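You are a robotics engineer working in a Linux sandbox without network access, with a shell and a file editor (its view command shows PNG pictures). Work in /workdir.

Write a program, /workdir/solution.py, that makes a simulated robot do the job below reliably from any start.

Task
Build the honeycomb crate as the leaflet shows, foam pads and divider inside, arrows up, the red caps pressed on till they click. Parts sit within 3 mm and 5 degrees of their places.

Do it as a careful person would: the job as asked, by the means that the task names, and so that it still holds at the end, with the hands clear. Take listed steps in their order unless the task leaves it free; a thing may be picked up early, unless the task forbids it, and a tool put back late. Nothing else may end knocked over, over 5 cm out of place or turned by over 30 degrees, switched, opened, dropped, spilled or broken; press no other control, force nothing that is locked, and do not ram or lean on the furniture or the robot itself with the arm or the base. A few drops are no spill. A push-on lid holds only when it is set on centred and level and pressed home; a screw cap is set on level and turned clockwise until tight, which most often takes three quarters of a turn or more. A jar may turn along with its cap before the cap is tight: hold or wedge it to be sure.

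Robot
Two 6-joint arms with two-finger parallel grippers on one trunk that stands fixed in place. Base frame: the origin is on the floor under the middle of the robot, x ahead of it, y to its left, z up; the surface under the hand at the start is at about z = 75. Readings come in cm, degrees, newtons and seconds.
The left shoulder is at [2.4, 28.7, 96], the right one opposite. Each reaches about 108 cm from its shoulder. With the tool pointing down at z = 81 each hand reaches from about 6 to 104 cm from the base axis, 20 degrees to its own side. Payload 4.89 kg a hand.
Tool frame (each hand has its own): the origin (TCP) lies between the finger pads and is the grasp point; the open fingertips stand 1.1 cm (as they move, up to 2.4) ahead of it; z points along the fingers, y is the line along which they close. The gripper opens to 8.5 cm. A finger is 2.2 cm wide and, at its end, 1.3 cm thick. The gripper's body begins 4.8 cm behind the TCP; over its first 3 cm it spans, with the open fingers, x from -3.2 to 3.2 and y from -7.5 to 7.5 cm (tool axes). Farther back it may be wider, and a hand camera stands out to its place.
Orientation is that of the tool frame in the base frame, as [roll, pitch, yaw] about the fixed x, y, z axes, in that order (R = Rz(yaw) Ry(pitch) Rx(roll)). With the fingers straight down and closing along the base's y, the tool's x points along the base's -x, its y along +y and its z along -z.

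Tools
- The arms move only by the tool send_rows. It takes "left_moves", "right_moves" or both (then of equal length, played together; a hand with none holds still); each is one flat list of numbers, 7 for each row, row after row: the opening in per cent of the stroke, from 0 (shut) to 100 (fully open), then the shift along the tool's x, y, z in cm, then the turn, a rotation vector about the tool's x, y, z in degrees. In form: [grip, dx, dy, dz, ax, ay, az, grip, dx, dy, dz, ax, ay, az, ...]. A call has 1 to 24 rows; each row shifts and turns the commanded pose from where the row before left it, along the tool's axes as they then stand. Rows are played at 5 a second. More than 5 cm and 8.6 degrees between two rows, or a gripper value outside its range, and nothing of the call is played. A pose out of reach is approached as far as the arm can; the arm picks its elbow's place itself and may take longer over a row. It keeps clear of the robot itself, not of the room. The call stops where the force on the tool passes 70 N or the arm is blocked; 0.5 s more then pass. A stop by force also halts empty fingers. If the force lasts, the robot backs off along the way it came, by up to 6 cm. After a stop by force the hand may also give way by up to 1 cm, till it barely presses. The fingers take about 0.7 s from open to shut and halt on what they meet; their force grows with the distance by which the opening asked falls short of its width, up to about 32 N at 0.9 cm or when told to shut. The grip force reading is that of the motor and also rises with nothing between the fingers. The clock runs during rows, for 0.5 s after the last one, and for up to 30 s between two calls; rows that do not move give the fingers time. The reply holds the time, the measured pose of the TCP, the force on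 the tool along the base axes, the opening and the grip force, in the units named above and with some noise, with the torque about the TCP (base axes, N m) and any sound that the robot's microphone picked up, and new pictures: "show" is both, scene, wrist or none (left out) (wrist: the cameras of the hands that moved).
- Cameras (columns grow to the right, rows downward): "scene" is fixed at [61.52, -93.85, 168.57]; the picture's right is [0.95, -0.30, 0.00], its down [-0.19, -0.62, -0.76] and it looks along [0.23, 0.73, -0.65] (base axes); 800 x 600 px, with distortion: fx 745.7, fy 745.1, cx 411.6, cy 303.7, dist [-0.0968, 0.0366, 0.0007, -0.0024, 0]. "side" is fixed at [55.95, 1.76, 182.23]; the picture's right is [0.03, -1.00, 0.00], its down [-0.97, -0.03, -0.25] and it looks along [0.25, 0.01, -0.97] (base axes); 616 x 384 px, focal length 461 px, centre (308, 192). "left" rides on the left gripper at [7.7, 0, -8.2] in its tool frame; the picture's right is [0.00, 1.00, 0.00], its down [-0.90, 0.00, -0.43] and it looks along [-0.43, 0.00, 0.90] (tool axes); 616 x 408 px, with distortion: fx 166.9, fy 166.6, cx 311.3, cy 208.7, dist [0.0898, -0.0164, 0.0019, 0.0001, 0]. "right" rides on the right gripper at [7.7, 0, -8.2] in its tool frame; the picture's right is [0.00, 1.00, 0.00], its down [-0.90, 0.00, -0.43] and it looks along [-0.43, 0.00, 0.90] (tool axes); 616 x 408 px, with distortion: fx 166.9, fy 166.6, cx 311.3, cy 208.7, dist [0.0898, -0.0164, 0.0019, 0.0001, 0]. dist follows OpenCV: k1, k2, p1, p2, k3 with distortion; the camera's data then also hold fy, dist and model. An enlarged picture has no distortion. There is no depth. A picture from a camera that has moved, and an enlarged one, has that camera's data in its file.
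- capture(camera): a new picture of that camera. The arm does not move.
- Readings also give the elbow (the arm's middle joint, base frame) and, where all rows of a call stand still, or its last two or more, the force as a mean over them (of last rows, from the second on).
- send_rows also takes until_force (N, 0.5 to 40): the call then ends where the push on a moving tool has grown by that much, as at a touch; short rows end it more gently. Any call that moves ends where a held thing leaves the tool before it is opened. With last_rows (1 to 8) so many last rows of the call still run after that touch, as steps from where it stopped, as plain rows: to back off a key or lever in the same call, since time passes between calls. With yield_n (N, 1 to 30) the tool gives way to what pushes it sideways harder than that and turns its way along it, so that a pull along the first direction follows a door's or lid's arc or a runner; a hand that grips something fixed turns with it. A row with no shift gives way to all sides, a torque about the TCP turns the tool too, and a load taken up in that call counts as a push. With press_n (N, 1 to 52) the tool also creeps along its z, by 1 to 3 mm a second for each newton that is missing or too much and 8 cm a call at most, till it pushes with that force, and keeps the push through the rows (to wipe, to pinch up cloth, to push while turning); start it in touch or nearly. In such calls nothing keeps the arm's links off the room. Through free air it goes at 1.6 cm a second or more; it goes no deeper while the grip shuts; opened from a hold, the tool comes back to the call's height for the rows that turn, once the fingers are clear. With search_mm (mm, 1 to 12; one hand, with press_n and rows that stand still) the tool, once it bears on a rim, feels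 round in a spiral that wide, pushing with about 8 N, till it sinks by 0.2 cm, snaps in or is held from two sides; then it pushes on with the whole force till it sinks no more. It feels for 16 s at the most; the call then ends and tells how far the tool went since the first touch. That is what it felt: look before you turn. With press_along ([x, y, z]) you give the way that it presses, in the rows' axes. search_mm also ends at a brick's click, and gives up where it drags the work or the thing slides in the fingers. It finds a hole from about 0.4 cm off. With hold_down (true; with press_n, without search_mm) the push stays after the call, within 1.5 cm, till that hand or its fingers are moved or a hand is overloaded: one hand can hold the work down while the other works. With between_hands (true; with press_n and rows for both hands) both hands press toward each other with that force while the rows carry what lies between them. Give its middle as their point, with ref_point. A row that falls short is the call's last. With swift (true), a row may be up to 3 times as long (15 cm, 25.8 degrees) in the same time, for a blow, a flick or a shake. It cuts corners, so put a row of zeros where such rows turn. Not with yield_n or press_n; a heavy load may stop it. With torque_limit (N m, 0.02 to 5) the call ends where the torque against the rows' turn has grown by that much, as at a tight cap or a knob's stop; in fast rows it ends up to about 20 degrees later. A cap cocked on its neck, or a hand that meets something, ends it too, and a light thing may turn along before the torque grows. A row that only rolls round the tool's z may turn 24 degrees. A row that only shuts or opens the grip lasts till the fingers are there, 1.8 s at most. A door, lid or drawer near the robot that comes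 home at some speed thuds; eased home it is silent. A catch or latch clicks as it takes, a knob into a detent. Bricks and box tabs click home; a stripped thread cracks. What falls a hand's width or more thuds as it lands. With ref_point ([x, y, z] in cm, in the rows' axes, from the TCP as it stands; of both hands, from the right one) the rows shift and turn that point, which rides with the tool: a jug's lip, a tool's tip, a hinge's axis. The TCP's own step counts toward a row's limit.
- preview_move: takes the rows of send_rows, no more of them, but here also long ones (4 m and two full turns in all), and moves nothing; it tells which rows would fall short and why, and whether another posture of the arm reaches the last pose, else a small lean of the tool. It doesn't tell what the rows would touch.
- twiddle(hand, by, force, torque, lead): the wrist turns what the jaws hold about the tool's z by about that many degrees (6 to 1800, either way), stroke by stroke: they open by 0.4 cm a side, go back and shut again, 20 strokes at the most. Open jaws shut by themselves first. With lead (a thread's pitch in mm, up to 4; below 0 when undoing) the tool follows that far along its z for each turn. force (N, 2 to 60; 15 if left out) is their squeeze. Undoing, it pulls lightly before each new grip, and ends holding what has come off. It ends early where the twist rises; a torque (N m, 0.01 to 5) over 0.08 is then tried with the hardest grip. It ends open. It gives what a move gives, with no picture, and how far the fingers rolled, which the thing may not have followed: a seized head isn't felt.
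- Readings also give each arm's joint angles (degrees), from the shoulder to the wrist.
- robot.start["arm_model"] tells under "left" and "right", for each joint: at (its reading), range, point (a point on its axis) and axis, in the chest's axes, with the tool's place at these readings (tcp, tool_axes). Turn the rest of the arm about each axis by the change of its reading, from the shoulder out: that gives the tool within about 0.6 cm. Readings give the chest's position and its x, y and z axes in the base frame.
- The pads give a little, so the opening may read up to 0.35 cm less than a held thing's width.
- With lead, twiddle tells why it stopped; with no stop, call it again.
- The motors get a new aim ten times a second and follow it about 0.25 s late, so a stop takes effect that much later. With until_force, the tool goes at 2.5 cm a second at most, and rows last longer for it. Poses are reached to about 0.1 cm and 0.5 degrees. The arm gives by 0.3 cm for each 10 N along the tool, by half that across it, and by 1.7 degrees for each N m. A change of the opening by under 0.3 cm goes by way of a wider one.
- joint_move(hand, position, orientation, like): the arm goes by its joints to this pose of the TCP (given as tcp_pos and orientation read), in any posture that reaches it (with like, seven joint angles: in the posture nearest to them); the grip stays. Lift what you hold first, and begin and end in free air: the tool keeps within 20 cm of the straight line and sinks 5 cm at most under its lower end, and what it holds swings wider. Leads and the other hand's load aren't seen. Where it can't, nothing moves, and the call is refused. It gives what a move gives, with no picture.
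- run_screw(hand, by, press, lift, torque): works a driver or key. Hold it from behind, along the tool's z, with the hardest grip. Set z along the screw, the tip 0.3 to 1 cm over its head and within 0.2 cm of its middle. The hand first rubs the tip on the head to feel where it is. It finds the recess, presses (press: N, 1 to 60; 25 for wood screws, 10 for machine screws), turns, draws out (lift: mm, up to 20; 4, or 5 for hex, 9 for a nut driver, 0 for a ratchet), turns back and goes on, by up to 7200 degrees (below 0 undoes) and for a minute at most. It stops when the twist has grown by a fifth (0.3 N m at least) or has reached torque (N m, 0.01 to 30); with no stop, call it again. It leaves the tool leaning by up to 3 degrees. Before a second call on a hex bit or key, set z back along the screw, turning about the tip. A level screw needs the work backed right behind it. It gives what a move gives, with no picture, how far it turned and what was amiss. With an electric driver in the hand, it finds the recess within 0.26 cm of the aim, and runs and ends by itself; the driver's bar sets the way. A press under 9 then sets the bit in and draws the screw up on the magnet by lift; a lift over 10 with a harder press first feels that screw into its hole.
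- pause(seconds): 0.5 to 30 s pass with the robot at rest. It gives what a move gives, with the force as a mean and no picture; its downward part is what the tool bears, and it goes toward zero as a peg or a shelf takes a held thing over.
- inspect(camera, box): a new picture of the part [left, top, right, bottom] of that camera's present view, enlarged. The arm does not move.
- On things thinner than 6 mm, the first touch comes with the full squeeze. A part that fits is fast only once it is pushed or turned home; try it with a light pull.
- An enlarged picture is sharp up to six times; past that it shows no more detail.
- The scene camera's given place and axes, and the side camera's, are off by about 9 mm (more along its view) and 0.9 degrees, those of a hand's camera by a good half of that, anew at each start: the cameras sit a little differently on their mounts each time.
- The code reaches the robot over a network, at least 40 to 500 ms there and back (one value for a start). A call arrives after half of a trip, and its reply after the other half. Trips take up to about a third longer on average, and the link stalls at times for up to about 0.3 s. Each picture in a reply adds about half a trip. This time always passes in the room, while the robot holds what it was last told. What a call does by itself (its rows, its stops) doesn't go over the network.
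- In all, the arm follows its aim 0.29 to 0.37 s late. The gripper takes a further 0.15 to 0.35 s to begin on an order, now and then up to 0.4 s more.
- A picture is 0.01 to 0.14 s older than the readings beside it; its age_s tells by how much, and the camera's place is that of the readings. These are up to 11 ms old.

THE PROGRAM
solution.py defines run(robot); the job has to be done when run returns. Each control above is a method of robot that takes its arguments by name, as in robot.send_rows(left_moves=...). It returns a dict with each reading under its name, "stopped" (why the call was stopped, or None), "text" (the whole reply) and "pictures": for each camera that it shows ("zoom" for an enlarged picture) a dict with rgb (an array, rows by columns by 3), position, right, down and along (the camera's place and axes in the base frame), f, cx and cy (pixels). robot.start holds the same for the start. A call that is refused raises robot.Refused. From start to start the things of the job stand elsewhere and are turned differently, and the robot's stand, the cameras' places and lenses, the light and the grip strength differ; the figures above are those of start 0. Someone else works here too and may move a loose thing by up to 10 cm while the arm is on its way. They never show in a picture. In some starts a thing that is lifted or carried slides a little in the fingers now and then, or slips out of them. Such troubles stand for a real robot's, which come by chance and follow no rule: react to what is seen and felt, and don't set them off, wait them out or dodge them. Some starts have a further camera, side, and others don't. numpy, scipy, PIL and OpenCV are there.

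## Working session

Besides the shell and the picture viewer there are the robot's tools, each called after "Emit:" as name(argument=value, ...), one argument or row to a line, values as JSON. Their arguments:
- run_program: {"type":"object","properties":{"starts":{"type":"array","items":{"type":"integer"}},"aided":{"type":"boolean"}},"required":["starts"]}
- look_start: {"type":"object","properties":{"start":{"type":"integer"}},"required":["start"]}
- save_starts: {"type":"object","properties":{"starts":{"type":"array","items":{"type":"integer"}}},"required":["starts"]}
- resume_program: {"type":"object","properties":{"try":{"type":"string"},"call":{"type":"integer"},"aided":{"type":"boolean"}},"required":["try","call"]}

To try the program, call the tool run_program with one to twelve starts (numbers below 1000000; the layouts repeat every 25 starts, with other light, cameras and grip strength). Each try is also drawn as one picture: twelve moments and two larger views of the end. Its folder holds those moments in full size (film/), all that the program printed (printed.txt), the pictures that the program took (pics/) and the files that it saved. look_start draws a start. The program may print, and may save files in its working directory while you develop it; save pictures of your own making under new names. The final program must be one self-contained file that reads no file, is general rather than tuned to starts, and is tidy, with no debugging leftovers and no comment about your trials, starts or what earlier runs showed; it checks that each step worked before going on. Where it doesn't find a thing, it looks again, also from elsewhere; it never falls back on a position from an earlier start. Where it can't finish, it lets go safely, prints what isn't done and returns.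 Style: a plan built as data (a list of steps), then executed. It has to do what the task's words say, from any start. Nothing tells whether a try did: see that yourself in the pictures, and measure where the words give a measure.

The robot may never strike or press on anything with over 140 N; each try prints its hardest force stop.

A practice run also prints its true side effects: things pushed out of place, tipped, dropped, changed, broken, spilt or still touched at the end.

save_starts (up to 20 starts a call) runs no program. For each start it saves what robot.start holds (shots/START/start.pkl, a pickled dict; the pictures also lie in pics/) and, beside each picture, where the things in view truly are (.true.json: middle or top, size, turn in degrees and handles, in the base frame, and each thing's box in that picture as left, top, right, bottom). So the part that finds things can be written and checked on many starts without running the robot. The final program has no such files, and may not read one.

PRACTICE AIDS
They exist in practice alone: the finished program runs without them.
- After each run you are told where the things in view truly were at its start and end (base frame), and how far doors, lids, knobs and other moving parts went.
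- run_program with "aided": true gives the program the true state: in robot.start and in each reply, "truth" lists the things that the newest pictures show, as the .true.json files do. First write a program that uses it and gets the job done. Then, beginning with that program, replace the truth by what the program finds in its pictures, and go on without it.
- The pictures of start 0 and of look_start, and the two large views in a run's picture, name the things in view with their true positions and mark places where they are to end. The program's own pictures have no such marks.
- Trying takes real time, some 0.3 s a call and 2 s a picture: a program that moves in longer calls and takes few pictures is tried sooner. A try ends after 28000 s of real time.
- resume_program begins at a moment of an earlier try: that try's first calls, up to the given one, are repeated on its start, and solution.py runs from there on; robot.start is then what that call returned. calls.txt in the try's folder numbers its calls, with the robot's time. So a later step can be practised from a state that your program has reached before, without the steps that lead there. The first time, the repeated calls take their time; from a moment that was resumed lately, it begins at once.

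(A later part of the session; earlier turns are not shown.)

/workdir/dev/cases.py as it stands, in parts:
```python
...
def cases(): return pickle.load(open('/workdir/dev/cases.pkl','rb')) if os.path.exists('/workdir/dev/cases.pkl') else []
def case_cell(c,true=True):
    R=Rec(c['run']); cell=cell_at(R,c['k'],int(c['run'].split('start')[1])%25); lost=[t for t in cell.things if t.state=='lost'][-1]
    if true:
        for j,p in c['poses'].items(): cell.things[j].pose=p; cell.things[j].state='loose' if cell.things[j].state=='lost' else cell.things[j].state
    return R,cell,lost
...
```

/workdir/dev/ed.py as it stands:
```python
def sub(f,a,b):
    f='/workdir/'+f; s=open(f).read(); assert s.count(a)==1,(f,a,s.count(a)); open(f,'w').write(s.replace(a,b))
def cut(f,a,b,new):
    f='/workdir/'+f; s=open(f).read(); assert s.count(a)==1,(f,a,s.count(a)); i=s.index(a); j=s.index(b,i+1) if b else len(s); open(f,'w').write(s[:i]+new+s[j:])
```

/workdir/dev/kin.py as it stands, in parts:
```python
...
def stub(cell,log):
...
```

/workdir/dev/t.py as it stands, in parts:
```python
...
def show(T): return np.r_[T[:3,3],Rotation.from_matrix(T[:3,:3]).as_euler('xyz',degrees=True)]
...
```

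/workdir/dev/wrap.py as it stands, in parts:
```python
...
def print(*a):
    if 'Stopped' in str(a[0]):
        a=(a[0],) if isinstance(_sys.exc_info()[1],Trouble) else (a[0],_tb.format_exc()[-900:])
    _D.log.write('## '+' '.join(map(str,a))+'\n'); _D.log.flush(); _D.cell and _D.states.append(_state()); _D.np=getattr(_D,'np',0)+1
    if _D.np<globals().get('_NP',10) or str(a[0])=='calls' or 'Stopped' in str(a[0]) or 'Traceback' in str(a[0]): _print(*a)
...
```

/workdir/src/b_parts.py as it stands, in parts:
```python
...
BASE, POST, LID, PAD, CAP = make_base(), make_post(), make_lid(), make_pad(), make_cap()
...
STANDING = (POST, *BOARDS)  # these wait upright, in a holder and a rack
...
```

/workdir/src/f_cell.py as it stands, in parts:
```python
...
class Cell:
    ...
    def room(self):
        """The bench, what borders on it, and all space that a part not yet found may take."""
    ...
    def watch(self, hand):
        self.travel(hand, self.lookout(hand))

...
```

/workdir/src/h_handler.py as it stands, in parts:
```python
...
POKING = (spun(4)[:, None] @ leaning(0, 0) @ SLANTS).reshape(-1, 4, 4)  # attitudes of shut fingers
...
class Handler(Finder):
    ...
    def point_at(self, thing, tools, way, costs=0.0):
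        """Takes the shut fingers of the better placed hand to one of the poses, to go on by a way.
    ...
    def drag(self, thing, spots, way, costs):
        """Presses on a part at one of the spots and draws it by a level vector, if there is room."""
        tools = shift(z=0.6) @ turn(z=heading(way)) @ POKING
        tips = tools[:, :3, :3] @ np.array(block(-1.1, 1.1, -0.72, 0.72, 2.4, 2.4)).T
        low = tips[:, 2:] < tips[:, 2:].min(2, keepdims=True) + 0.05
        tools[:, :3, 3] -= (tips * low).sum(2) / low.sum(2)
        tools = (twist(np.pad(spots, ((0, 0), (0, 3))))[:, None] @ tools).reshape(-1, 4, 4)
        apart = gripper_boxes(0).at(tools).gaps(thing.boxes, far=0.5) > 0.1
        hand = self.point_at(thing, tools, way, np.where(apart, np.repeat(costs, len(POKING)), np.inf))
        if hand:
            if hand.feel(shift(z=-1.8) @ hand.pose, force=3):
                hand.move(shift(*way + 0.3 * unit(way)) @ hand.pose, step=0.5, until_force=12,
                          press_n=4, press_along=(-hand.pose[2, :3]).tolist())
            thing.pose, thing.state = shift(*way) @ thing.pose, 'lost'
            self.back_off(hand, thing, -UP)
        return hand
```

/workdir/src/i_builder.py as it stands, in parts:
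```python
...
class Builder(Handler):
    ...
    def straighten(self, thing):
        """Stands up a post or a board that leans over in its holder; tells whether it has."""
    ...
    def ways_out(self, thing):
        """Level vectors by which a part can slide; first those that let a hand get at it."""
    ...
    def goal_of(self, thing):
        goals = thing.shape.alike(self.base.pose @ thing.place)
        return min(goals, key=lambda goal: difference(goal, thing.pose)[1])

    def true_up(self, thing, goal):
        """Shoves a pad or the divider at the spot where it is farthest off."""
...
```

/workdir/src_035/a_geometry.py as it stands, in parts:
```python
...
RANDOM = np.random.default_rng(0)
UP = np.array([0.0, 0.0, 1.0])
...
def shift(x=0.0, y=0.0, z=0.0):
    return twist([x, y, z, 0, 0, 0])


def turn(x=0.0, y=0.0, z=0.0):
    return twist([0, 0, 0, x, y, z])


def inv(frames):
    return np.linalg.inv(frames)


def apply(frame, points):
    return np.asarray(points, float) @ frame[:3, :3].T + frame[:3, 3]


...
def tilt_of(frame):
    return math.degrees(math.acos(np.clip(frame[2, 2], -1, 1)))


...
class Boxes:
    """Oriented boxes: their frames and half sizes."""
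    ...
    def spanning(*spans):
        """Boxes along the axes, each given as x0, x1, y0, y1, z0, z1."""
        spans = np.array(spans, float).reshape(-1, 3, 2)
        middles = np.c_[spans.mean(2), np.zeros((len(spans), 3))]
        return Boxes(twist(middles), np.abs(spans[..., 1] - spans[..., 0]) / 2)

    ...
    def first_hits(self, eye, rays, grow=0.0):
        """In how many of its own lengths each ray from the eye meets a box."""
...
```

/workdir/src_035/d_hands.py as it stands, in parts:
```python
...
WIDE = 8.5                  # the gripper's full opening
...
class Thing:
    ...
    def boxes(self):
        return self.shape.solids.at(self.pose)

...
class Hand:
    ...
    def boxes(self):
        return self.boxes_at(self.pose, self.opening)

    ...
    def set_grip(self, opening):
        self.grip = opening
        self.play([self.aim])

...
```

```bash
cd /workdir; cat src/i_builder.py
```

```text
# ---------------------------------------------------------------- building

ROUNDS = 24                 # of moves, for one step of the plan
PATIENCE = 8                # with troubles, for one step of the plan
ENTRY = {PAD: RAIL_HEIGHT, POST: PEG_HEIGHT, DIVIDER: RAIL_HEIGHT, LONG_WALL: WALL_HEIGHT,
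         SHORT_WALL: WALL_HEIGHT, LID: PIN_TOP - WALL_HEIGHT,
         CAP: PIN_TOP - WALL_HEIGHT - LID_THICKNESS}
PLAY = {PAD: (0.16, 0.18, 2.5), DIVIDER: (0.2, 0.6, 6)}     # along, across and askew
GUIDED_PLAY = 0.6, 0.6, 6   # a part that looks no farther off is held in place by its guides
TIPPED = (20, 36, 90, 108)  # at such angles a cap may be let go, to turn it over by stages


class Builder(Handler):
    """Brings the parts to their places, and puts right what goes wrong."""

    def __init__(self, robot):
        super().__init__(robot)
        self.assigned, self.shaken = [], False

    def best_grasp(self, things, targets):
        for thing in things:
            if thing.shape is CAP:
                self.orient(thing)
        return best_grasp(self, things, targets, self.chance)

    def orient(self, cap):
        """Of a round cap's poses, takes the one from which the grips lean a useful way."""
        outward = cap.middle - self.nearer_hand(cap.middle).shoulder
        outward = apply(turn(z=RANDOM.normal(0, 30 * self.chance)), outward * (1, 1, 0))
        way = -UP if abs(cap.pose[2, 2]) < 0.9 else outward
        spins = cap.pose @ spun(360)
        cap.pose = spins[np.argmax(spins[:, :3, 0] @ way)]

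    def transfer(self, grasp):
        self.pick(grasp)
        self.deliver(grasp.hand, grasp.goal, grasp.entry)

    def free_spots(self, thing, count):
        """Points on the bench with room for a part, the handiest first."""
        cells = np.mgrid[-4:23, -10:41].reshape(2, -1).T
        spots = np.c_[cells + self.base.pose[:2, 3], np.full(len(cells), self.bench)]
        probes = Boxes.spanning((0, 0, 0, 0, 0.5, 6)).at(twist(np.pad(spots, ((0, 0), (0, 3)))))
        room = probes.gaps(Boxes.join(self.solids(thing)), far=20.0)
        beside = probes.gaps(self.base.boxes, far=20.0)
        reach = np.linalg.norm(spots - self.hands[0].shoulder, axis=1)
        wanted = thing.shape.radius + 2.5
        merit = np.minimum(room, wanted) + 0.7 * np.minimum(beside, 9) - 0.1 * reach
        merit += RANDOM.uniform(0, 0.01 + self.chance, len(spots))
        chosen = []
        for index in np.argsort(-merit):
            if all(np.linalg.norm(spots[index] - spot) > 3 for spot in chosen):
                chosen.append(spots[index])
            if len(chosen) == count:
                break
        return chosen

    def rests(self, thing):
        """Where a part can be left for a while: upright, or for a cap also on its side."""
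        shape = thing.shape
        others = [other.boxes for other in [self.base, *self.things]
                  if other is not thing and other.state in ('loose', 'built')]
        if shape in STANDING:
            family = BOARDS if shape in BOARDS else [POST]
            homes = np.array([other.home for other in self.things if other.shape in family])
            poses = (homes[:, None] @ spun(4 // shape.turns)).reshape(-1, 4, 4)
            groups, entry = [poses], PEG_HEIGHT if shape is POST else RAIL_HEIGHT
        else:
            feet = np.concatenate([shift(*spot) @ spun(12) for spot in self.free_spots(thing, 3)])
            tipped = [np.concatenate([feet @ shape.lying(turn(y=sign * angle)) for sign in (1, -1)])
                      for angle in TIPPED]
            groups, entry = [feet] + (tipped if shape is CAP else []), 0.0
            others += self.fixtures
        groups = [poses[shape.solids.at(poses).gaps(Boxes.join(others)) > 0.7] for poses in groups]
        return [Target(poses, entry) for poses in groups if len(poses)]

    def shelve(self, hand):
        """Leaves the load at the handiest rest."""
        load, thing = hand.load, hand.load.thing
        for target in self.rests(thing):
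            stops = Stops(self, hand, thing, target.poses @ inv(load.hold),
                          (load.width, load.release))
            index, cost = stops.best(RANDOM.uniform(0, self.chance, len(target.poses)))
            if cost < np.inf or thing.shape in STANDING:
                self.lift(hand)
                return self.deliver(hand, target.poses[index], target.entry)

    def lay_down(self, hand):
        """Lowers the load onto the bench just as it is held."""
        thing = hand.load.thing
        for spot in [*self.free_spots(thing, 8), thing.home[:3, 3]]:
            way = spot - apply(hand.pose @ hand.load.hold, thing.shape.middle)
            above = shift(*way + (thing.shape.radius + 6) * UP) @ hand.pose
            if self.passage(hand).route(hand.pose, above):
                self.travel(hand, above)
                break
        if apply(hand.pose @ hand.load.hold, thing.shape.middle)[0] > self.front + 6:
            hand.feel(shift(z=self.bench - hand.pose[2, 3]) @ hand.pose, force=4)
            self.let_go(hand)

    def empty_hands(self):
        """Puts down whatever is held, to be looked at afresh."""
        things = [hand.load.thing for hand in self.hands if hand.load]
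        for way in (self.shelve, self.shelve, self.lay_down, self.lay_down):
            for hand in self.hands:
                if hand.load:
                    with suppress(Trouble):
                        way(hand)
        for thing in things:
            if thing.state == 'held':
                raise Trouble(f'the {thing.shape.name} cannot be put down', 2)
            thing.state = 'lost'

    def recover(self):
        """Empties the hands, finds what has gone astray, and sees if the crate has suffered."""
        self.empty_hands()
        for thing in self.things:
            if thing.state == 'lost':
                self.shaken |= thing.place is not None
                self.relocate(thing)
        if self.shaken:
            self.review()

    def review(self):
        """Looks over the parts that are built in; those that have moved count as loose again."""
        built = [thing for thing in self.assigned if thing.state == 'built']
        if any(thing.shape is LID for thing in built):
            built = [thing for thing in built if thing.shape in (LID, CAP)]
        views = self.look(apply(self.base.pose, (0, 0, 4)), 16, 3) if built else []
        self.shaken = False
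        if views:
            self.follow_base(views)
        for thing in built:
            matcher = Matcher(thing.shape, views, self.solids(thing))
            fit = matcher.fit(thing.pose, (0.3, 0.3, 0.2, 1, 1, 1), tries=300)
            if fit.count > 100 and max(fit.edges, matcher.judge(thing.pose).edges) < 0.6:
                thing.state, thing.fast = 'lost', False
            elif fit.count > 100 and thing.shape in PLAY:
                fit = matcher.fit(thing.pose, (0.6, 0.6, 0, 0, 0, 4), tries=500)
                if fit.beats(matcher.judge(thing.pose), 0.15):
                    thing.pose, thing.state, thing.pushes = fit.pose, 'loose', 0

    def straighten(self, thing):
        """Stands up a post or a board that leans over in its holder; tells whether it has."""
        shape, foot = thing.shape, thing.pose[:3, 3]
        in_holder = any((np.abs(apply(inv(other.home), foot)) < (8, 0.8, 0.8)).all()
                        for other in self.things if other.shape in STANDING)
        if not (shape in STANDING and in_holder and 4 < tilt_of(thing.pose) < 22):
            return False
        top = apply(thing.pose, (0, 0, shape.size[2]))
        way = (foot - top) * (1, 1, 0)
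        steps = np.array([(0, 0.3), (0, 0.6)] if shape is POST else
                         list(itertools.product((0, 2, -2, 4, -4), (0.4, 0.7))))
        spots = top + steps @ [thing.pose[:3, 0], unit(way)] + 0.1 * UP
        pose = shift(*foot) @ turn(z=heading(thing.pose[:3, 0]))
        if not self.drag(thing, spots, way, 0.1 * np.abs(steps).sum(1)):
            return False
        thing.pose = pose
        return True

    def stays_up(self, thing, poses):
        """At which poses a board is borne wherever it is now; others may come down as they will."""
        length, _, height = thing.shape.size
        ground, borne = Boxes.join([self.room(), *self.solids(thing)]), np.ones(len(poses), bool)
        for i, j in SIGNS * (thing.shape in BOARDS):
            quarter = Boxes.spanning((i, i * length / 2, -0.5, 0.5, height / 2 + j, height * (j > 0)))
            now, *then = quarter.at(shift(z=-0.5) @ [thing.pose, *poses]).gaps(ground) < 0
            borne &= np.array(then) >= now
        return borne

    def ways_out(self, thing):
        """Level vectors by which a part can slide; first those that let a hand get at it."""
        axes = thing.pose[:3, :3].T[[0, 2]]
        frames = turn(z=heading(axes[np.abs(axes[:, 2]).argmin()])), self.base.pose
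        others, ways = Boxes.join(self.solids(thing)), []
        for direction in np.concatenate([frame @ spun(8) for frame in frames])[:, :3, 0]:
            steps = np.outer(np.arange(0, 15, 0.75), direction * (1, 1, 0))
            poses = twist(np.pad(steps, ((0, 0), (0, 3)))) @ thing.pose
            room = thing.shape.solids.at(shift(z=0.5) @ poses).gaps(others)
            ahead, aside, _ = (thing.middle + steps - self.base.pose[:3, 3]).T
            outside = np.max([-10 - ahead, ahead - 17, -40 - aside, aside - 40], axis=0)
            free = np.cumprod((room > min(room[0], 0) - 0.15) & (outside <= max(outside[0], 0)))
            usable = np.nonzero(free & self.stays_up(thing, poses))[0][2:]
            best = next((min(index + 1, usable[-1]) for index in usable[::-2][::-1]
                         if can_take(self, thing, poses[index])), None)
            if best is not None:
                ways.append((0.2 * best, steps[best]))
            elif len(usable) > 2:
                best = usable[room[usable].argmax()]
                ways.append((20 - min(room[best], 3) - 0.2 * best, steps[best]))
        ways.sort(key=lambda way: way[0] + RANDOM.uniform(0, 0.1 + 5 * self.chance))
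        return [way for _, way in ways]

    def dislodge(self, thing):
        """Makes room for the fingers: stands up what leans, or drags the part into the open."""
        for other in sorted(self.things, key=lambda other: difference(other.pose, thing.pose)[0]):
            near = np.linalg.norm(other.middle - thing.middle) < 14
            if near and other.state == 'loose' and other.pushes < 2 and self.straighten(other):
                return
        shape = thing.shape
        inside = shape.middle + shape.size * RANDOM.uniform(-0.4, 0.4, (24, 3))
        spots = np.array([point + (20 - thing.boxes.first_hits(point + 20 * UP, -UP[None])) * UP
                          for point in apply(thing.pose, np.r_[inside, [shape.middle]])])
        spots = spots[np.isfinite(spots).all(1)]
        for way in self.ways_out(thing)[:8]:
            along, aside, _ = np.abs((spots - thing.middle) @ turn(z=heading(way))[:3, :3]).T
            if self.drag(thing, spots, way, 0.2 * along + 0.6 * aside):
                return
        raise Trouble(f'no hand can get at the {shape.name}')

    def bring(self, things, place):
        """Sets one of the things in a place, or at least gets it into a better pose for that."""
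        shape = things[0].shape
        poses, entry = shape.alike(self.base.pose @ place), ENTRY[shape]
        drops = [0.65 * (shape is PAD), entry - CAUGHT - 0.15]
        grasp = self.best_grasp(things, [Target(poses, entry, drop) for drop in drops])
        if not grasp and shape in STANDING:
            aloft = shift(*self.base.pose[:3, 3] + (-8, -12, 22) - things[0].middle)
            tipped = [shape.tipped(things[0].pose, x, 0, z)
                      for x, z in ((0, 0), (45, 0), (-45, 0), (0, 45), (0, -45))]
            grasp = self.best_grasp(things[:1], [Target(aloft @ tipped)])
            grasp = grasp and replace(grasp, goal=poses[0], entry=entry)
        elif not grasp:
            grasp = self.best_grasp(things[:1], self.rests(things[0]))
        thing = grasp.thing if grasp else things[0]
        if thing.place is None:
            for other in things:
                other.place = None
            thing.place = place
            self.assigned = [other for other in self.assigned if other not in things] + [thing]
        if grasp:
            self.transfer(grasp)
        else:
            self.dislodge(thing)

    def spares(self, shape):
        return [thing for thing in self.things if thing.shape is shape and thing.place is None]

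    def goal_of(self, thing):
        goals = thing.shape.alike(self.base.pose @ thing.place)
        return min(goals, key=lambda goal: difference(goal, thing.pose)[1])

    def true_up(self, thing, goal):
        """Shoves a pad or the divider at the spot where it is farthest off."""
        ends = np.array([(5, 0, 0), (-5, 0, 0)])
        (along, first, _), (_, second, _) = apply(inv(goal) @ thing.pose, ends) - ends
        errors = [(along, 0, 0)] + [(first, 1, 5), (second, 1, -5)] * (thing.shape is PAD)
        off, axis, spot = max(errors, key=lambda error: abs(error[0]))
        hand = self.shove(thing, -off * goal[:3, axis], spot * np.sign(off))
        if hand:
            self.examine(hand, thing, goal)

    def advance(self, thing):
        """Does the next thing that a part needs to sit in its place."""
        shape, goal = thing.shape, self.goal_of(thing)
        off = np.abs(apply(inv(goal), thing.middle) - shape.middle)
        askew = difference(goal, thing.pose)[1] * (shape is not CAP)
        play = np.array(PLAY.get(shape, GUIDED_PLAY)) * (1 + 0.25 * min(thing.pushes, 3))
        down = thing.fast or shape is not CAP and shape.sits(thing.pose, goal)
        guided = off[:2].max() < 0.6 and off[2] < ENTRY[shape] - CAUGHT and tilt_of(thing.pose) < 15
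        if down and (np.r_[off[:2], askew] < play).all():
            thing.state = 'built'
        elif down and shape in PLAY and off.max() < 3 and askew < 25 and thing.pushes < 6:
            self.true_up(thing, goal)
        elif guided and shape is not PAD and not thing.pushes:
            self.press(thing, goal)
        else:
            others = [] if self.over_base(thing.middle) else self.spares(shape)
            self.bring([thing, *others], thing.place)

    def persist(self, next_move):
        """Makes moves till none is left, first of all for parts that are not yet in place."""
        self.troubles = 0
        for moves in range(ROUNDS):
            self.moves = moves
            try:
                self.recover()
                unsettled = [thing for thing in self.assigned if thing.state != 'built']
                if any(thing.state == 'lost' for thing in unsettled):
                    continue
                if unsettled:
                    self.advance(unsettled[0])
                elif not next_move():
                    return
            except Trouble as trouble:
                self.troubles += trouble.weight
                if self.troubles >= PATIENCE:
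                    raise
                print(f'{trouble}; trying again')
        raise Trouble('too many attempts have failed')

    def fit_part(self, shape, place):
        """Takes a loose part of the shape and sets it in its place on the base."""
        def next_move():
            if any(thing.place is place for thing in self.assigned):
                return False
            self.bring(self.spares(shape), place)
            return True

        self.persist(next_move)

    def bring_near(self, shape):
        """Moves parts out from behind the base, where the crate would shut the hand out."""
        def next_move():
            behind = [thing for thing in self.things if thing.shape is shape
                      and thing.middle[1] < self.base.pose[1, 3] + 19]
            if behind:
                thing = max(behind, key=lambda thing: thing.middle[1])
                grasp = self.best_grasp([thing], self.rests(thing))
                if grasp:
                    self.transfer(grasp)
                else:
                    self.dislodge(thing)
            return behind

        self.persist(next_move)

    def check(self):
        """Looks over the crate and puts right what has moved."""
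        self.shaken = True
        self.persist(lambda: False)

    def withdraw(self):
        """Lets go of everything and takes the hands away."""
        steps = [self.empty_hands, *[partial(self.park, hand) for hand in self.hands * 2]]
        for step in steps:
            try:
                step()
            except Trouble as trouble:
                print(trouble)
```

```bash
cd /workdir; cat dev/wrap.py dev/drop.py dev/kin.py; cat /tmp/lc.py; cat dev/sm.sh dev/lg.sh; cat dev/ed.py
```

```text
# ======================= development wrapper (not part of the final program)
import pickle as _pk, time as _tm, traceback as _tb
np.set_printoptions(precision=2,suppress=True,linewidth=170)
class _D: views=[]; fits=[]; moves=[]; n=0; truth=None; t0=_tm.process_time(); w0=_tm.time(); cell=None
def _show(T): return np.r_[T[:3,3],Rotation.from_matrix(T[:3,:3]).as_euler('xyz',degrees=True)]
class _Robot:
    def __init__(s,r): s.r=r; s.start=r.start; s.Refused=r.Refused
    def __getattr__(s,name):
        def call(**kw):
            if _tm.time()-_D.w0>globals().get('_WALL',2100): raise RuntimeError('out of time')
            out=getattr(s.r,name)(**kw); _D.n+=1
            if name=='send_rows': _D.moves.append((kw,{k:out[k] for k in out if k.endswith(('tcp_pos','orientation','ft_force','width','stopped'))}))
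            if name=='inspect': _D.truth=out.get('truth')
            if name=='send_rows':
                h='left' if 'left_moves' in kw else 'right'
                heard=[l for l in out['text'].split('\n') if l.startswith('heard')]
                F=np.array(out[h+'_ft_force']); heard+=[l[l.find('can:'):] for l in out['text'].split('\n') if 'as far as the arm can' in l]
                _D.log.write(f"{_D.n} t={out['clock']} {h} rows={len(kw[h+'_moves'])//7} {kw.get('until_force','')} p={out[h+'_tcp_pos']} o={out[h+'_orientation']} w={out[h+'_width']} F={F} {out['stopped'] or ''} {heard or ''}\n"); _D.log.flush()
                if (heard and 'snap' not in str(heard)) or (out['stopped'] and 'until_force' not in kw) or np.linalg.norm(F)>20: print(f'  #{_D.n}',h,out[h+'_tcp_pos'],F,(out['stopped'] or '')[:70],heard)
            return out
        return call
_vi=View.__init__
def _view_init(self,picture,camera,tool,body):
    _vi(self,picture,camera,tool,body); self.id=len(_D.views); self.truth=_D.truth
    _D.views.append(dict(pic={k:v for k,v in picture.items() if k!='rgb'},tool=tool,body=(body.frames,body.half),balance=camera.balance,error=camera.error.copy(),truth=_D.truth,call=_D.n,side=[h.side for h in _D.cell.hands if h.camera is camera][0]))
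    cv2.imwrite(f'v{self.id}.png',picture['rgb'][:,:,::-1])
View.__init__=_view_init
_ci=Cell.__init__
def _cell_init(self,robot): _D.cell=self; _ci(self,robot)
Cell.__init__=_cell_init
_NAMES={'post':'corner post','cap':'corner cap','pad':'foam pad','lid':'crate lid','divider':'white divider'}
def _err(shape,pose,views):
    c=apply(pose,shape.middle); ts=[]
    for v in views:
        t=v.truth or []; t=t['things'] if isinstance(t,dict) else t
        ts+=[x for x in t if x['name']==_NAMES.get(shape.name,shape.name)]
    if not ts: return ''
    t=min(ts,key=lambda t:np.linalg.norm(c-t['centre'])); return f"err {c-t['centre']} tilt {tilt_of(pose):.1f}/{t['tilt']}"
_mi=Matcher.__init__
def _m_init(self,shape,views,others=()): _mi(self,shape,views,others); self.others=others
Matcher.__init__=_m_init
_mf=Matcher.fit; _md=Matcher.discover
def _rec(self,kind,f,**kw):
    _D.fits.append(dict(kind=kind,shape=self.shape.name,views=[v.id for v in self.views],errors=[v.camera.error.copy() for v in self.views],others=[(b.frames,b.half) for b in self.others],result=f.pose,edges=f.edges,colour=f.colour,call=_D.n,**kw))
    _D.log.write(f'   fit{len(_D.fits)-1} {kind} {self.shape.name} v{[v.id for v in self.views]} {_show(f.pose)} e={f.edges:.2f} c={f.colour:.2f} {_err(self.shape,f.pose,self.views)}\n')
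def _m_fit(self,pose,spread,pivot=None,tries=1500):
    f=_mf(self,pose,spread,pivot,tries)
    if not getattr(self,'quiet',0): _rec(self,'fit',f,pose=pose,spread=spread,pivot=pivot,tries=tries)
    return f
def _m_disc(self,seeds,spread,count):
    self.quiet=1; fs=_md(self,seeds,spread,count); self.quiet=0
    for f in fs[:2]:
        if f is fs[0] or f.good: _rec(self,'discover',f,spread=spread)
    return fs
Matcher.fit=_m_fit; Matcher.discover=_m_disc
_mh=Handler.measure_hold
def _mh2(self,hand,views):
    h=hand.load.hold; r=_mh(self,hand,views); d=difference(h,hand.load.hold); _D.log.write(f'   hold {hand.load.thing.shape.name} {r} {d[0]:.2f} {d[1]:.1f} {"SLID" if d[0]>.9 or d[1]>4 else ""}\n'); return r
Handler.measure_hold=_mh2
_SN={s.name:s for s in (BASE,POST,LID,PAD,CAP,*BOARDS)}
def _state():
    c=_D.cell
    return dict(call=_D.n,step=_D.step,cams={h.side:(h.camera.error.copy(),h.camera.balance) for h in c.hands},base=c.base.pose.copy() if c.base else None,bench=c.bench,
      things=[(t.shape.name,t.pose.copy(),t.home.copy(),t.state) for t in c.things],extra=[{k:v for k,v in vars(t).items() if k not in('shape','pose','home','state')} for t in c.things],fixtures=[(b.frames,b.half) for b in c.fixtures],
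      hands={h.side:(h.grip,h.aim.copy(),h.load and (c.things.index(h.load.thing),h.load.hold.copy(),h.load.width,h.load.release)) for h in c.hands},
      readings={k:v for k,v in c.link.readings.items() if k not in ('pictures','truth')})
def _restore(c,s):
    for h in c.hands: h.camera.error,h.camera.balance=s['cams'][h.side]
    c.base=Thing(BASE,s['base'],s['base'],'built'); c.bench=s['base'][2,3]-DECK_HEIGHT
    c.things=[Thing(_SN[n],p,hm,st) for n,p,hm,st in s['things']]
    for t,e in zip(c.things,s.get('extra',[])): vars(t).update(e)
    hs=[t.pose for t in c.things]
    for t in c.things: t.pose=t.home
    c.fixtures=[]; c.add_fixtures()
    for t,p in zip(c.things,hs): t.pose=p
    for h in c.hands:
        if 'hands' in s:
            h.grip,h.aim,ld=s['hands'][h.side]; h.load=ld and Load(c.things[ld[0]],*ld[1:])
_D.states=[]; _D.step=0
def _stepped(k,title,action):
    def go(*a):
        _D.step=k; _D.states.append(_state()); _D.log.write(f'== {k} {title}\n'); return action(*a)
    return go
PLAN[:]=[(s[0],_stepped(k,s[0],s[1]),*s[2:]) for k,s in enumerate(PLAN)]
_print=print
import warnings as _wn, sys as _sys; _wn.filterwarnings('ignore',message='Gimbal')
def print(*a):
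    if 'Stopped' in str(a[0]):
        a=(a[0],) if isinstance(_sys.exc_info()[1],Trouble) else (a[0],_tb.format_exc()[-900:])
    _D.log.write('## '+' '.join(map(str,a))+'\n'); _D.log.flush(); _D.cell and _D.states.append(_state()); _D.np=getattr(_D,'np',0)+1
    if _D.np<globals().get('_NP',10) or str(a[0])=='calls' or 'Stopped' in str(a[0]) or 'Traceback' in str(a[0]): _print(*a)
_run=run
def run(robot):
    _D.log=open('log.txt','w')
    try: globals().get('_script',_run)(_Robot(robot))
    except Exception: print(_tb.format_exc()[-1500:])
    finally:
        c=_D.cell
        _pk.dump(dict(states=_D.states,moves=_D.moves,views=_D.views,fits=_D.fits,cams={h.side:(h.camera.error,h.camera.balance) for h in c.hands},base=c.base.pose if c.base else None,things=[(t.shape.name,t.pose,t.home,t.state) for t in c.things]),open('rec.pkl','wb'))

# ---- practice harness: lets go of a carried part at a random moment
_WALL=3000; _NP=6
_DROP=globals().get('_DROP',{'long wall':0.5,'short wall':0.5,'divider':0.5,'post':0.1,'lid':0.4})
_H=dict(done=set(),rng=None,plan=None)
_pick0=Handler.pick; _play0=Link.play
def _pick(self,grasp):
    if _H['rng'] is None: _H['rng']=np.random.default_rng(int(abs(self.link.robot.start['left_tcp_pos'][0]*1000+self.link.robot.start['right_tcp_pos'][1]*77777))+globals().get('_SEED',0))
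    _H['plan']=None; r=_H['rng']
    if id(grasp.thing) not in _H['done']:
        _H['done'].add(id(grasp.thing))
        if r.uniform()<_DROP.get(grasp.thing.shape.name,0): _H['plan']=r.uniform(0.1,1.05)
    _pick0(self,grasp)
def _play(self,side,rows,**guards):
    hand=[h for h in _D.cell.hands if h.side==side][0]
    if hand.load and _H['plan'] and len(rows)>4 and not guards:
        k=min(len(rows),int(_H['plan']*len(rows))); _H['plan']=None; g=100*(hand.load.width+1.2)/WIDE
        rows=[list(r) for r in rows[:min(k+4,22)]]+[[0,0,0,0,0,0,0]]*1
        for r in rows[max(0,k-1):-1]: r[0]=g
        rows.insert(-1,[g,0,0,0,0,0,0])
        s=_play0(self,side,rows); _play0(self,side,[[g,0,0,0,0,0,0]]*4); _play0(self,side,[[0,0,0,0,0,0,0]])
        _D.log.write(f'## DROP {hand.load.thing.shape.name} row {k}\n'); return 'left the'
    return _play0(self,side,rows,**guards)
Handler.pick=_pick; Link.play=_play
def _script(robot):
    b=Builder(robot); out=[]
    for title,action,*args in PLAN:
        try: action(b,*args)
        except Trouble as t:
            print(f'Stopped: {t}')
            bad=[x for x in b.assigned if x.state!='built']
            if not bad or any(x.shape not in (*BOARDS,CAP) for x in bad) or any(h.load for h in b.hands): break
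            for x in bad:
                b.assigned.remove(x); x.state='built' if x.state=='loose' else 'gone'
    b.withdraw()
# kinematic dry run of bring() with the senses stubbed
exec(open('/workdir/dev/cases.py').read())
def stub(cell,log):
    cell.picture=lambda h,p:None; cell.confirm=lambda h,t:None; cell.measure_hold=lambda h,v:True; cell.follow_base=lambda v:np.eye(4)
    cell.examine=lambda h,t,g:None; cell.fake.width={}; cell.fake.st['stopped']=None; cell.fake.st['text']=''
    def lower(h,goal,entry,floor): h.feel(shift(z=floor)@goal@inv(h.load.hold)); log.append(f'set {h.side[0]} floor {floor:.1f}'); return True
    cell.lower=lower; g0=cell.grab
    def grab(h,t,grips,aim,tool,clear):
        cell.fake.width[h.side]=grips.width; log.append(f'{h.side[0]} w{grips.width} z{tool[2,3]:.1f} tilt{180-tilt_of(clear):.0f}'); return g0(h,t,grips,aim,tool,clear)
    cell.grab=grab
    for h in cell.hands:
        def sg(o,h=h,s=h.set_grip):
            if o: cell.fake.width.pop(h.side,0)
            s(o)
        h.set_grip=sg
def others_built(cell,t):
    if t.shape is POST:
        free=[p for p in CORNERS if not any(u.shape is POST and u.state=='built' and difference(u.pose,cell.base.pose@p)[0]<2 for u in cell.things)]
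        for u in cell.things:
            if u.shape is POST and u is not t and u.state=='loose': u.pose=cell.base.pose@free.pop(0); u.state='built'
        t.place=free[0]
def dry(cell,t):
    log=[]; stub(cell,log); t0=time.time(); d0=cell.drag
    def drag(th,spots,way,costs):
        h=d0(th,spots,way,costs); log.append(f'drag {th.shape.name} {way.round(1)[:2]} {h and h.side[0]}'+(f' tilt{180-tilt_of(h.pose):.0f}' if h else ''))
        if h: th.state='loose'
        return h
    cell.drag=drag
    for h in cell.hands: h.load=None; h.set_grip(WIDE); cell.watch(h)
    for k in range(4):
        try: cell.bring([t],t.place)
        except Trouble as e: log.append('!! '+str(e)); break
        if log[-1].startswith('set'): break
        cell.moves+=1
    return ' | '.join(log),round(time.time()-t0)
def clear_rack(cell,t):
    if t.shape is SHORT_WALL:
        for u in cell.things:
            if u.shape in BOARDS and u is not t and u.state=='loose' and tilt_of(u.pose)<20: u.state='gone'
if sys.argv[0].endswith('kin.py'):
  for i in map(int,sys.argv[1:]):
    R,cell,t=case_cell(cases()[i]); others_built(cell,t); clear_rack(cell,t); print(i,t.shape.name,*dry(cell,t),flush=True)
exec(open('/workdir/dev/cases.py').read())
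for i,c in enumerate(cases()):
    R=Rec(c['run']); st=R.r['states'][c['k']]
    print(i,c['run'],c['call'],c['name'],'; '.join(f"{st['things'][j][0]}{'*' if st['things'][j][3]=='lost' else ''} {apply(p,SN[st['things'][j][0]].middle).round(0)} t{tilt_of(p):.0f}" for j,p in c['poses'].items()))
#!/bin/bash
# sm.sh run : steps, prints, with call numbers
awk '/^[0-9]+ t=/{n=$1} /^== /{printf "[%s:%s] ", $2, n} /^## |SLID/{printf "\n  %s: %s\n", n, substr($0,1,110)}' /workdir/runs/$1/log.txt
#!/bin/bash
# lg.sh run from to : condensed log between call numbers
awk -v a=$2 -v b=$3 '/^[0-9]+ t=/{n=$1} n>=a && n<=b' /workdir/runs/$1/log.txt | sed -E 's/ t=[0-9.]+//; s/rows=/r/; s/ F=/ /; s/ +/ /g; s/, /,/g; s/stopped in row ([0-9]+) \([a-z]+ hand\): /STOP\1 /; s/ fit / /; s/ v\[[0-9,]*\]//; s/left/L/; s/right/R/; s/ [po]=/ /g' | cut -c1-${4:-135}
def sub(f,a,b):
    f='/workdir/'+f; s=open(f).read(); assert s.count(a)==1,(f,a,s.count(a)); open(f,'w').write(s.replace(a,b))
def cut(f,a,b,new):
    f='/workdir/'+f; s=open(f).read(); assert s.count(a)==1,(f,a,s.count(a)); i=s.index(a); j=s.index(b,i+1) if b else len(s); open(f,'w').write(s[:i]+new+s[j:])
```

```bash
cd /workdir; cp -r src src_040; python3 - <<'E'
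exec(open('dev/ed.py').read())
cut('src/i_builder.py',"        inside = shape.middle + shape.size * RANDOM.uniform(-0.4, 0.4, (24, 3))","        for way in self.ways_out(thing)[:8]:",
'''        shares = np.r_[RANDOM.uniform(-0.4, 0.4, (24, 3)), np.zeros((1, 3))]
        eyes = apply(thing.pose, shape.middle + shape.size * shares) + 20 * UP
        depths = np.concatenate([thing.boxes.first_hits(eye, -UP[None]) for eye in eyes])
        spots = eyes[depths < np.inf] - np.outer(depths[depths < np.inf], UP)
''')
sub('src/i_builder.py','''        """At which poses a board is borne wherever it is now; others may come down as they will."""''','''        """At which of the poses each quarter of a board that is borne now is still borne."""''')
sub('src/i_builder.py','''            quarter = Boxes.spanning((i, i * length / 2, -0.5, 0.5, height / 2 + j, height * (j > 0)))
''','''            span = (i, i * length / 2, -0.5, 0.5, height / 2 + j, height * (j > 0))
            quarter = Boxes.spanning(span)
''')
sub('src/h_handler.py','''        """Presses on a part at one of the spots and draws it by a level vector, if there is room."""''','''        """Presses on a part at one of the spots and draws it along a level way, if it can."""''')
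sub('src/h_handler.py','''        hand = self.point_at(thing, tools, way, np.where(apart, np.repeat(costs, len(POKING)), np.inf))
''','''        costs = np.where(apart, np.repeat(costs, len(POKING)), np.inf)
        hand = self.point_at(thing, tools, way, costs)
''')
E
awk 'length>100{print FILENAME": "FNR}' src/*.py; dev/build.sh; python3 /tmp/lc.py | cut -c1-170
```

```text
2655 solution.py
0 027_start48 94 pad pad* [72.  4. 81.] t5
1 027_start48 169 cap cap* [91.  8. 76.] t1
2 027_start48 300 post post* [ 91. -10.  77.] t95
3 028_start49 206 post post [ 89. -16.  82.] t18; post* [ 87. -11.  76.] t91
4 028_start50 289 divider divider* [ 73. -24.  80.] t0
5 028_start50 401 long wall long wall* [83.  3. 82.] t69
6 028_start50 436 long wall short wall [ 69. -24.  81.] t4; long wall* [ 73. -25.  80.] t50
7 028_start52 208 post post* [103. -21.  76.] t90
8 028_start54 304 divider short wall [ 69. -24.  81.] t12; divider* [ 71. -20.  80.] t30
9 028_start54 491 long wall short wall [ 69. -25.  81.] t12; long wall* [ 76. -24.  81.] t1
10 028_start54 598 lid short wall [ 69. -24.  81.] t13; lid* [75. 38. 77.] t0
11 028_start55 280 divider short wall [ 69. -24.  81.] t12; divider* [ 71. -19.  80.] t30
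12 028_start56 363 long wall long wall* [82.  4. 85.] t1
13 028_start56 398 long wall long wall* [ 76. -24.  81.] t1
14 028_start56 475 short wall short wall* [78.  3. 90.] t83
15 028_start56 545 lid short wall [76.  3. 90.] t81; lid* [74. 33. 77.] t0
16 028_start57 341 divider long wall [ 77. -24.  81.] t15; divider* [ 76. -13.  83.] t27
17 028_start58 426 short wall short wall* [ 74. -20.  77.] t90
18 028_start60 331 long wall long wall* [ 80. -25.  81.] t0
19 028_start60 396 long wall long wall* [ 73. -17.  83.] t16
20 028_start60 473 short wall short wall* [ 70. -23.  81.] t0
21 035_start68 100 pad pad* [72.  4. 81.] t5
22 035_start68 270 post long wall [ 79. -24.  81.] t12; post* [ 86. -17.  77.] t90
23 035_start68 461 divider divider* [ 72. -27.  79.] t11
24 035_start68 600 long wall long wall* [71. -3. 87.] t0
25 035_start68 677 short wall short wall* [ 75. -20.  78.] t89
26 035_start68 715 short wall short wall* [ 65. -27.  78.] t94
27 035_start68 759 lid lid* [77. 24. 86.] t49
28 035_start69 131 pad pad* [88. 27. 76.] t8
29 035_start69 325 post post* [ 85. -20.  77.] t89
30 035_start70 75 pad pad* [90. 30. 76.] t1
31 035_start70 283 post post* [ 80. -12.  77.] t90
32 035_start71 190 post post* [78. -8. 87.] t0
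33 035_start71 275 post short wall [ 70. -26.  81.] t0; post* [ 70. -16.  78.] t72
34 035_start72 95 pad pad* [73.  5. 82.] t24
35 035_start72 267 post post* [93. -0. 77.] t90
36 035_start72 380 divider pad [71.  5. 81.] t2; divider* [ 73. -15.  83.] t18
37 035_start72 519 pad pad* [71.  5. 81.] t1
38 035_start72 612 long wall pad [78.  4. 81.] t2; long wall* [88.  6. 79.] t90
39 035_start72 1130 short wall pad [78.  4. 81.] t6; long wall [90.  6. 79.] t89; short wall* [ 72. -11.  79.] t41
40 035_start72 1171 short wall pad [78.  4. 82.] t9; long wall [90.  5. 79.] t88; short wall* [ 70. -26.  81.] t1
41 035_start73 95 pad pad* [80. 16. 82.] t42
42 035_start73 193 cap cap* [91.  8. 76.] t2
43 035_start73 348 divider divider* [ 73. -25.  80.] t0
44 035_start73 473 long wall short wall [ 70. -24.  81.] t8; long wall* [70. -0. 92.] t41
45 035_start73 587 short wall short wall* [ 75. -14.  77.] t89
46 035_start74 267 post long wall [ 79. -25.  81.] t13; post* [ 93. -17.  77.] t90
47 035_start74 343 divider short wall [ 69. -25.  81.] t13; divider* [ 72. -25.  80.] t12
48 035_start74 446 long wall post [69. -6. 87.] t3; long wall* [68.  4. 92.] t23
49 035_start75 495 short wall short wall* [34. 50.  0.] t90
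50 035_start76 71 pad pad* [81. 14. 83.] t45
51 035_start76 118 pad pad* [92. 31. 76.] t6
52 035_start76 258 post post [ 88. -16.  82.] t19; post* [ 81. -13.  76.] t90
53 035_start76 317 post post* [92. -3. 76.] t90
54 035_start77 222 post post* [ 85. -12.  77.] t90
55 035_start77 257 post long wall [ 79. -25.  80.] t13; post* [ 81. -16.  81.] t23
56 035_start77 386 divider divider* [75.  4. 84.] t0
57 035_start77 453 long wall long wall [ 75. -22.  81.] t15; long wall* [ 75. -16.  86.] t85
58 035_start77 491 long wall divider [75.  4. 85.] t3; long wall* [80.  3. 87.] t69
59 035_start78 112 cap cap* [88. 27. 76.] t2
60 035_start78 242 post post* [ 91. -20.  82.] t0
61 035_start78 319 divider short wall [ 69. -25.  81.] t13; divider* [ 72. -25.  80.] t12
62 035_start79 114 cap cap* [90. 35. 76.] t86
63 035_start79 201 post post [ 91. -25.  82.] t19; long wall [ 79. -24.  81.] t12; post* [ 88. -24.  81.] t26
64 035_start79 353 divider short wall [ 69. -24.  81.] t10; divider* [ 71. -18.  80.] t28
65 035_start79 428 long wall long wall [ 75. -21.  81.] t12; long wall* [ 77. -31.  81.] t28
66 035_start79 568 lid lid* [75.  4. 93.] t0
```

```bash
cd /workdir; (timeout 400 python3 dev/kin.py 47 61 64 65 > /tmp/a.txt 2>&1 &) ; timeout 400 python3 dev/kin.py 17 25 8 57 > /tmp/b.txt 2>&1; sleep 5; cat /tmp/a.txt /tmp/b.txt | cut -c1-400; cat dev/cases.py dev/fake.py
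```

```text
47 divider r w1.0 z9.6 tilt12 | set r floor 0.0 2
61 divider r w1.0 z9.7 tilt15 | set r floor 0.0 2
64 divider r w1.0 z8.1 tilt28 | set r floor 0.0 1
65 long wall r w1.0 z9.5 tilt37 | set r floor 0.0 1
17 short wall drag short wall [-4.2  4.2] r tilt0 | r w1.0 z-1.2 tilt35 | l w1.0 z9.8 tilt102 | set l floor 0.0 28
25 short wall drag short wall [-0.1  3.7] r tilt0 | drag short wall [1.  1.1] r tilt0 | r w1.0 z-1.2 tilt46 | l w1.0 z9.5 tilt101 | set l floor 0.0 40
8 divider r w1.0 z8.1 tilt30 | set r floor 0.0 1
57 long wall r w1.0 z9.2 tilt57 | set r floor 0.0 1
# drop cases: the cell's belief at a slip, the views after it, and the true poses
exec(open('/workdir/dev/rec.py').read())
import re,os
def things_of(d):
    t=d['truth'] or []; return t['things'] if isinstance(t,dict) else t
def true_pose(shape,x,views):
    R=Rotation.from_euler('zyx',[[x['yaw'],p,r] for p in range(-88,89,2) for r in range(-180,180,2)],degrees=True) if 0 else Rotation.from_euler('xyz',[[r,p,x['yaw']] for p in range(-90,91,2) for r in range(-180,180,2)],degrees=True)
    M=R.as_matrix(); M=M[np.abs(np.degrees(np.arccos(M[:,2,2].clip(-1,1)))-x['tilt'])<1.5]
    P=np.tile(np.eye(4),(len(M),1,1)); P[:,:3,:3]=M; P[:,:3,3]=x['centre']; P=P@shift(*-centre_of(shape))
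    if shape is POST: P=(P[:,None]@shift(*shape.middle)@spun(4)@shift(*-shape.middle)).reshape(-1,4,4)
    m=Matcher(shape,views); p=P[np.argmax(m.rate(P,0.2))]
    return m.fit(p,(.2,.2,.2,2,2,2),tries=500)
def centre_of(shape): return shape.middle
def collect(run):
    R=Rec(run); out=[]; n=0; calls=[]
    for l in open(R.d+'/log.txt'):
        m=re.match(r'(\d+) t=',l)
        if m: n=int(m[1])
        if l.startswith('## the') and 'slipped' in l: calls.append((n,l[7:l.index(' slipped')]))
    for n,name in calls:
        k=[k for k,s in enumerate(R.r['states']) if s['call']==n][-1]; st=R.r['states'][k]
        ids=[i for i,d in enumerate(R.r['views']) if d['call']>n][:4]; truth=[]
        for i in ids:
            for x in things_of(R.r['views'][i]):
                if not any(x['name']==u['name'] and np.linalg.norm(np.subtract(x['centre'],u['centre']))<.5 for u in truth): truth.append(x)
        poses={}; left=list(truth)
        for j,(nm,p,h,s) in sorted(enumerate(st['things']),key=lambda a:a[1][3]=='lost'):
            c=apply(p,SN[nm].middle); xs=[x for x in left if SH[x['name']] is SN[nm]]
            if not xs: continue
            x=min(xs,key=lambda x:np.linalg.norm(c-x['centre'])); d=np.linalg.norm(c-x['centre'])
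            if s!='lost' and d>2.5: continue
            left.remove(x)
            if s=='lost' or d>.45: f=true_pose(SN[nm],x,[R.v(i) for i in ids]); poses[j]=f.pose; print(run[4:],n,nm,s,show(f.pose).round(1),round(f.edges,2))
        out.append(dict(run=run,k=k,call=n,name=name,views=ids,poses=poses))
    return out
def cases(): return pickle.load(open('/workdir/dev/cases.pkl','rb')) if os.path.exists('/workdir/dev/cases.pkl') else []
def case_cell(c,true=True):
    R=Rec(c['run']); cell=cell_at(R,c['k'],int(c['run'].split('start')[1])%25); lost=[t for t in cell.things if t.state=='lost'][-1]
    if true:
        for j,p in c['poses'].items(): cell.things[j].pose=p; cell.things[j].state='loose' if cell.things[j].state=='lost' else cell.things[j].state
    return R,cell,lost
if __name__=='__main__' and len(sys.argv)>1 and sys.argv[0].endswith('cases.py'):
    old=[c for c in cases() if c['run'] not in sys.argv[1:]]
    pickle.dump(old+[c for r in sys.argv[1:] for c in collect(r)],open('/workdir/dev/cases.pkl','wb'))
# kinematic stand-in for planning tests
class Fake:
    def __init__(s,n=0):
        s.start=pickle.load(open(f'/workdir/shots/{n}/start.pkl','rb')); s.st=dict(s.start); s.st['text']=''; s.st['stopped']=None; s.n=0
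    def put(s,h,p,o,w=8.5):
        s.st[h+'_tcp_pos']=list(p); s.st[h+'_orientation']=list(o); s.st[h+'_width']=w
    def send_rows(s,**kw):
        s.n+=1
        for h in ('left','right'):
            if h+'_moves' in kw:
                T=tool_of(s.st,h)
                for r in np.reshape(kw[h+'_moves'],(-1,7)): T=T@twist(r[1:])
                w=r[0]*8.5/100
                s.put(h,T[:3,3],Rotation.from_matrix(T[:3,:3]).as_euler('xyz',degrees=True),max(w,getattr(s,'width',{}).get(h,0)))
        return dict(s.st)
import json
SH={'corner post':POST,'corner cap':CAP,'foam pad':PAD,'crate lid':LID,'white divider':DIVIDER,'long wall':LONG_WALL,'short wall':SHORT_WALL}
def truthlist(n):
    out=[]
    for f in glob.glob(f'/workdir/shots/{n}/pics/*.true.json'):
        d=json.load(open(f)); d=d['things'] if isinstance(d,dict) else d
        for t in d:
            if not any(t['name']==u['name'] and np.linalg.norm(np.subtract(t['centre'],u['centre']))<.5 for u in out): out.append(t)
    return out
def truecell(n,cls=None):
    r=Fake(n); c=(cls or Builder)(r); b=shift(75.2,4,80.3)@turn(z=90); c.base=Thing(BASE,b,b,'built'); c.fake=r
    for t in truthlist(n):
        sh=SH[t['name']]
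        if sh in (POST,*BOARDS): continue
        p=shift(*t['centre'][:2],75)@turn(z=t['yaw']); c.things.append(Thing(sh,p,p))
    for y,a in ((-30.5,180),(-25.5,90),(-20.5,0),(-15.5,-90)):
        p=shift(90,y,75.8)@turn(z=a); c.things.append(Thing(POST,p,p))
    for x,sh in ((66.4,SHORT_WALL),(69.7,SHORT_WALL),(73,DIVIDER),(76.3,LONG_WALL),(79.6,LONG_WALL)):
        p=shift(x,-24.5,75.8)@turn(z=90); c.things.append(Thing(sh,p,p))
    c.add_fixtures()
    return c
CORN=[((-1,-1),0),((1,-1),90),((1,1),180),((-1,1),270)]
PLACES=[(PAD,shift(0,-3.7)),(PAD,shift(0,3.7))]+[(POST,shift(x*10.5,y*7.2)@turn(z=a)) for (x,y),a in CORN]+[(DIVIDER,shift())]+[(LONG_WALL,shift(0,y)) for y in (-7.2,7.2)]+[(SHORT_WALL,shift(x)@turn(z=90)) for x in (10.5,-10.5)]+[(LID,shift(z=9.95))]+[(CAP,shift(x*10.5,y*7.2,11.45)) for (x,y),a in CORN]
```

```bash
cd /workdir; cat > /tmp/st.py <<'E'
import sys; sys.argv=['x']
exec(open('/workdir/dev/kin.py').read())
for i in (47,61,64,8,22,46,55,3,63):
    R,cell,t=case_cell(cases()[i]); log=[]; stub(cell,log)
    for h in cell.hands: h.load=None; h.set_grip(WIDE); cell.watch(h)
    for u in cell.things:
        if u.state=='loose' and u.shape in STANDING and 4<tilt_of(u.pose)<22:
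            t0=time.time()
            try: r=cell.straighten(u)
            except Trouble as e: r=e
            print(i,u.shape.name,r,round(time.time()-t0,1),flush=True); u.state='loose'
R,cell,t=case_cell(cases()[36]); log=[]; stub(cell,log)
for h in cell.hands: h.load=None; h.set_grip(WIDE); cell.watch(h)
for u in cell.things:
    if u.shape is PAD:
        goal=cell.goal_of(u); print(show(inv(goal)@u.pose).round(2))
        for d in [shift(.5),shift(-.5),shift(0,.5),shift(0,-.5),turn(z=4),turn(z=-4)]:
            u.pose=goal@d; t0=time.time(); got=[]; e0=cell.examine; cell.examine=lambda h,t,g: got.append(h.side)
            try: cell.true_up(u,goal)
            except Trouble as e: got.append(e)
            print(show(d).round(1),got,round(time.time()-t0,1),flush=True)
        u.pose=goal
E
timeout 500 python3 /tmp/st.py 2>&1 | tail -40
```

```text
47 long wall True 1.2
47 divider True 1.6
47 short wall True 1.5
61 divider True 1.7
61 short wall True 1.5
64 long wall True 1.2
64 short wall True 1.6
8 short wall True 1.5
22 long wall True 1.1
46 long wall True 1.1
55 long wall True 1.3
3 post True 0.3
63 post True 0.2
63 long wall True 1.4
[-0.09  0.    0.    0.    0.    0.15]
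[0.5 0.  0.  0.  0.  0. ] [] 0.2
[-0.5  0.   0.   0.   0.   0. ] ['left'] 0.3
[0.  0.5 0.  0.  0.  0. ] [] 0.2
[ 0.  -0.5  0.   0.   0.   0. ] ['left'] 0.4
[0. 0. 0. 0. 0. 4.] [] 0.3
[ 0.  0.  0.  0.  0. -4.] ['left'] 0.3
[-0.65  0.    0.09 -1.72 -0.37 -0.21]
[0.5 0.  0.  0.  0.  0. ] [] 0.3
[-0.5  0.   0.   0.   0.   0. ] [] 0.2
[0.  0.5 0.  0.  0.  0. ] ['left'] 0.3
[ 0.  -0.5  0.   0.   0.   0. ] ['right'] 0.8
[0. 0. 0. 0. 0. 4.] ['left'] 0.8
[ 0.  0.  0.  0.  0. -4.] ['right'] 0.8
```

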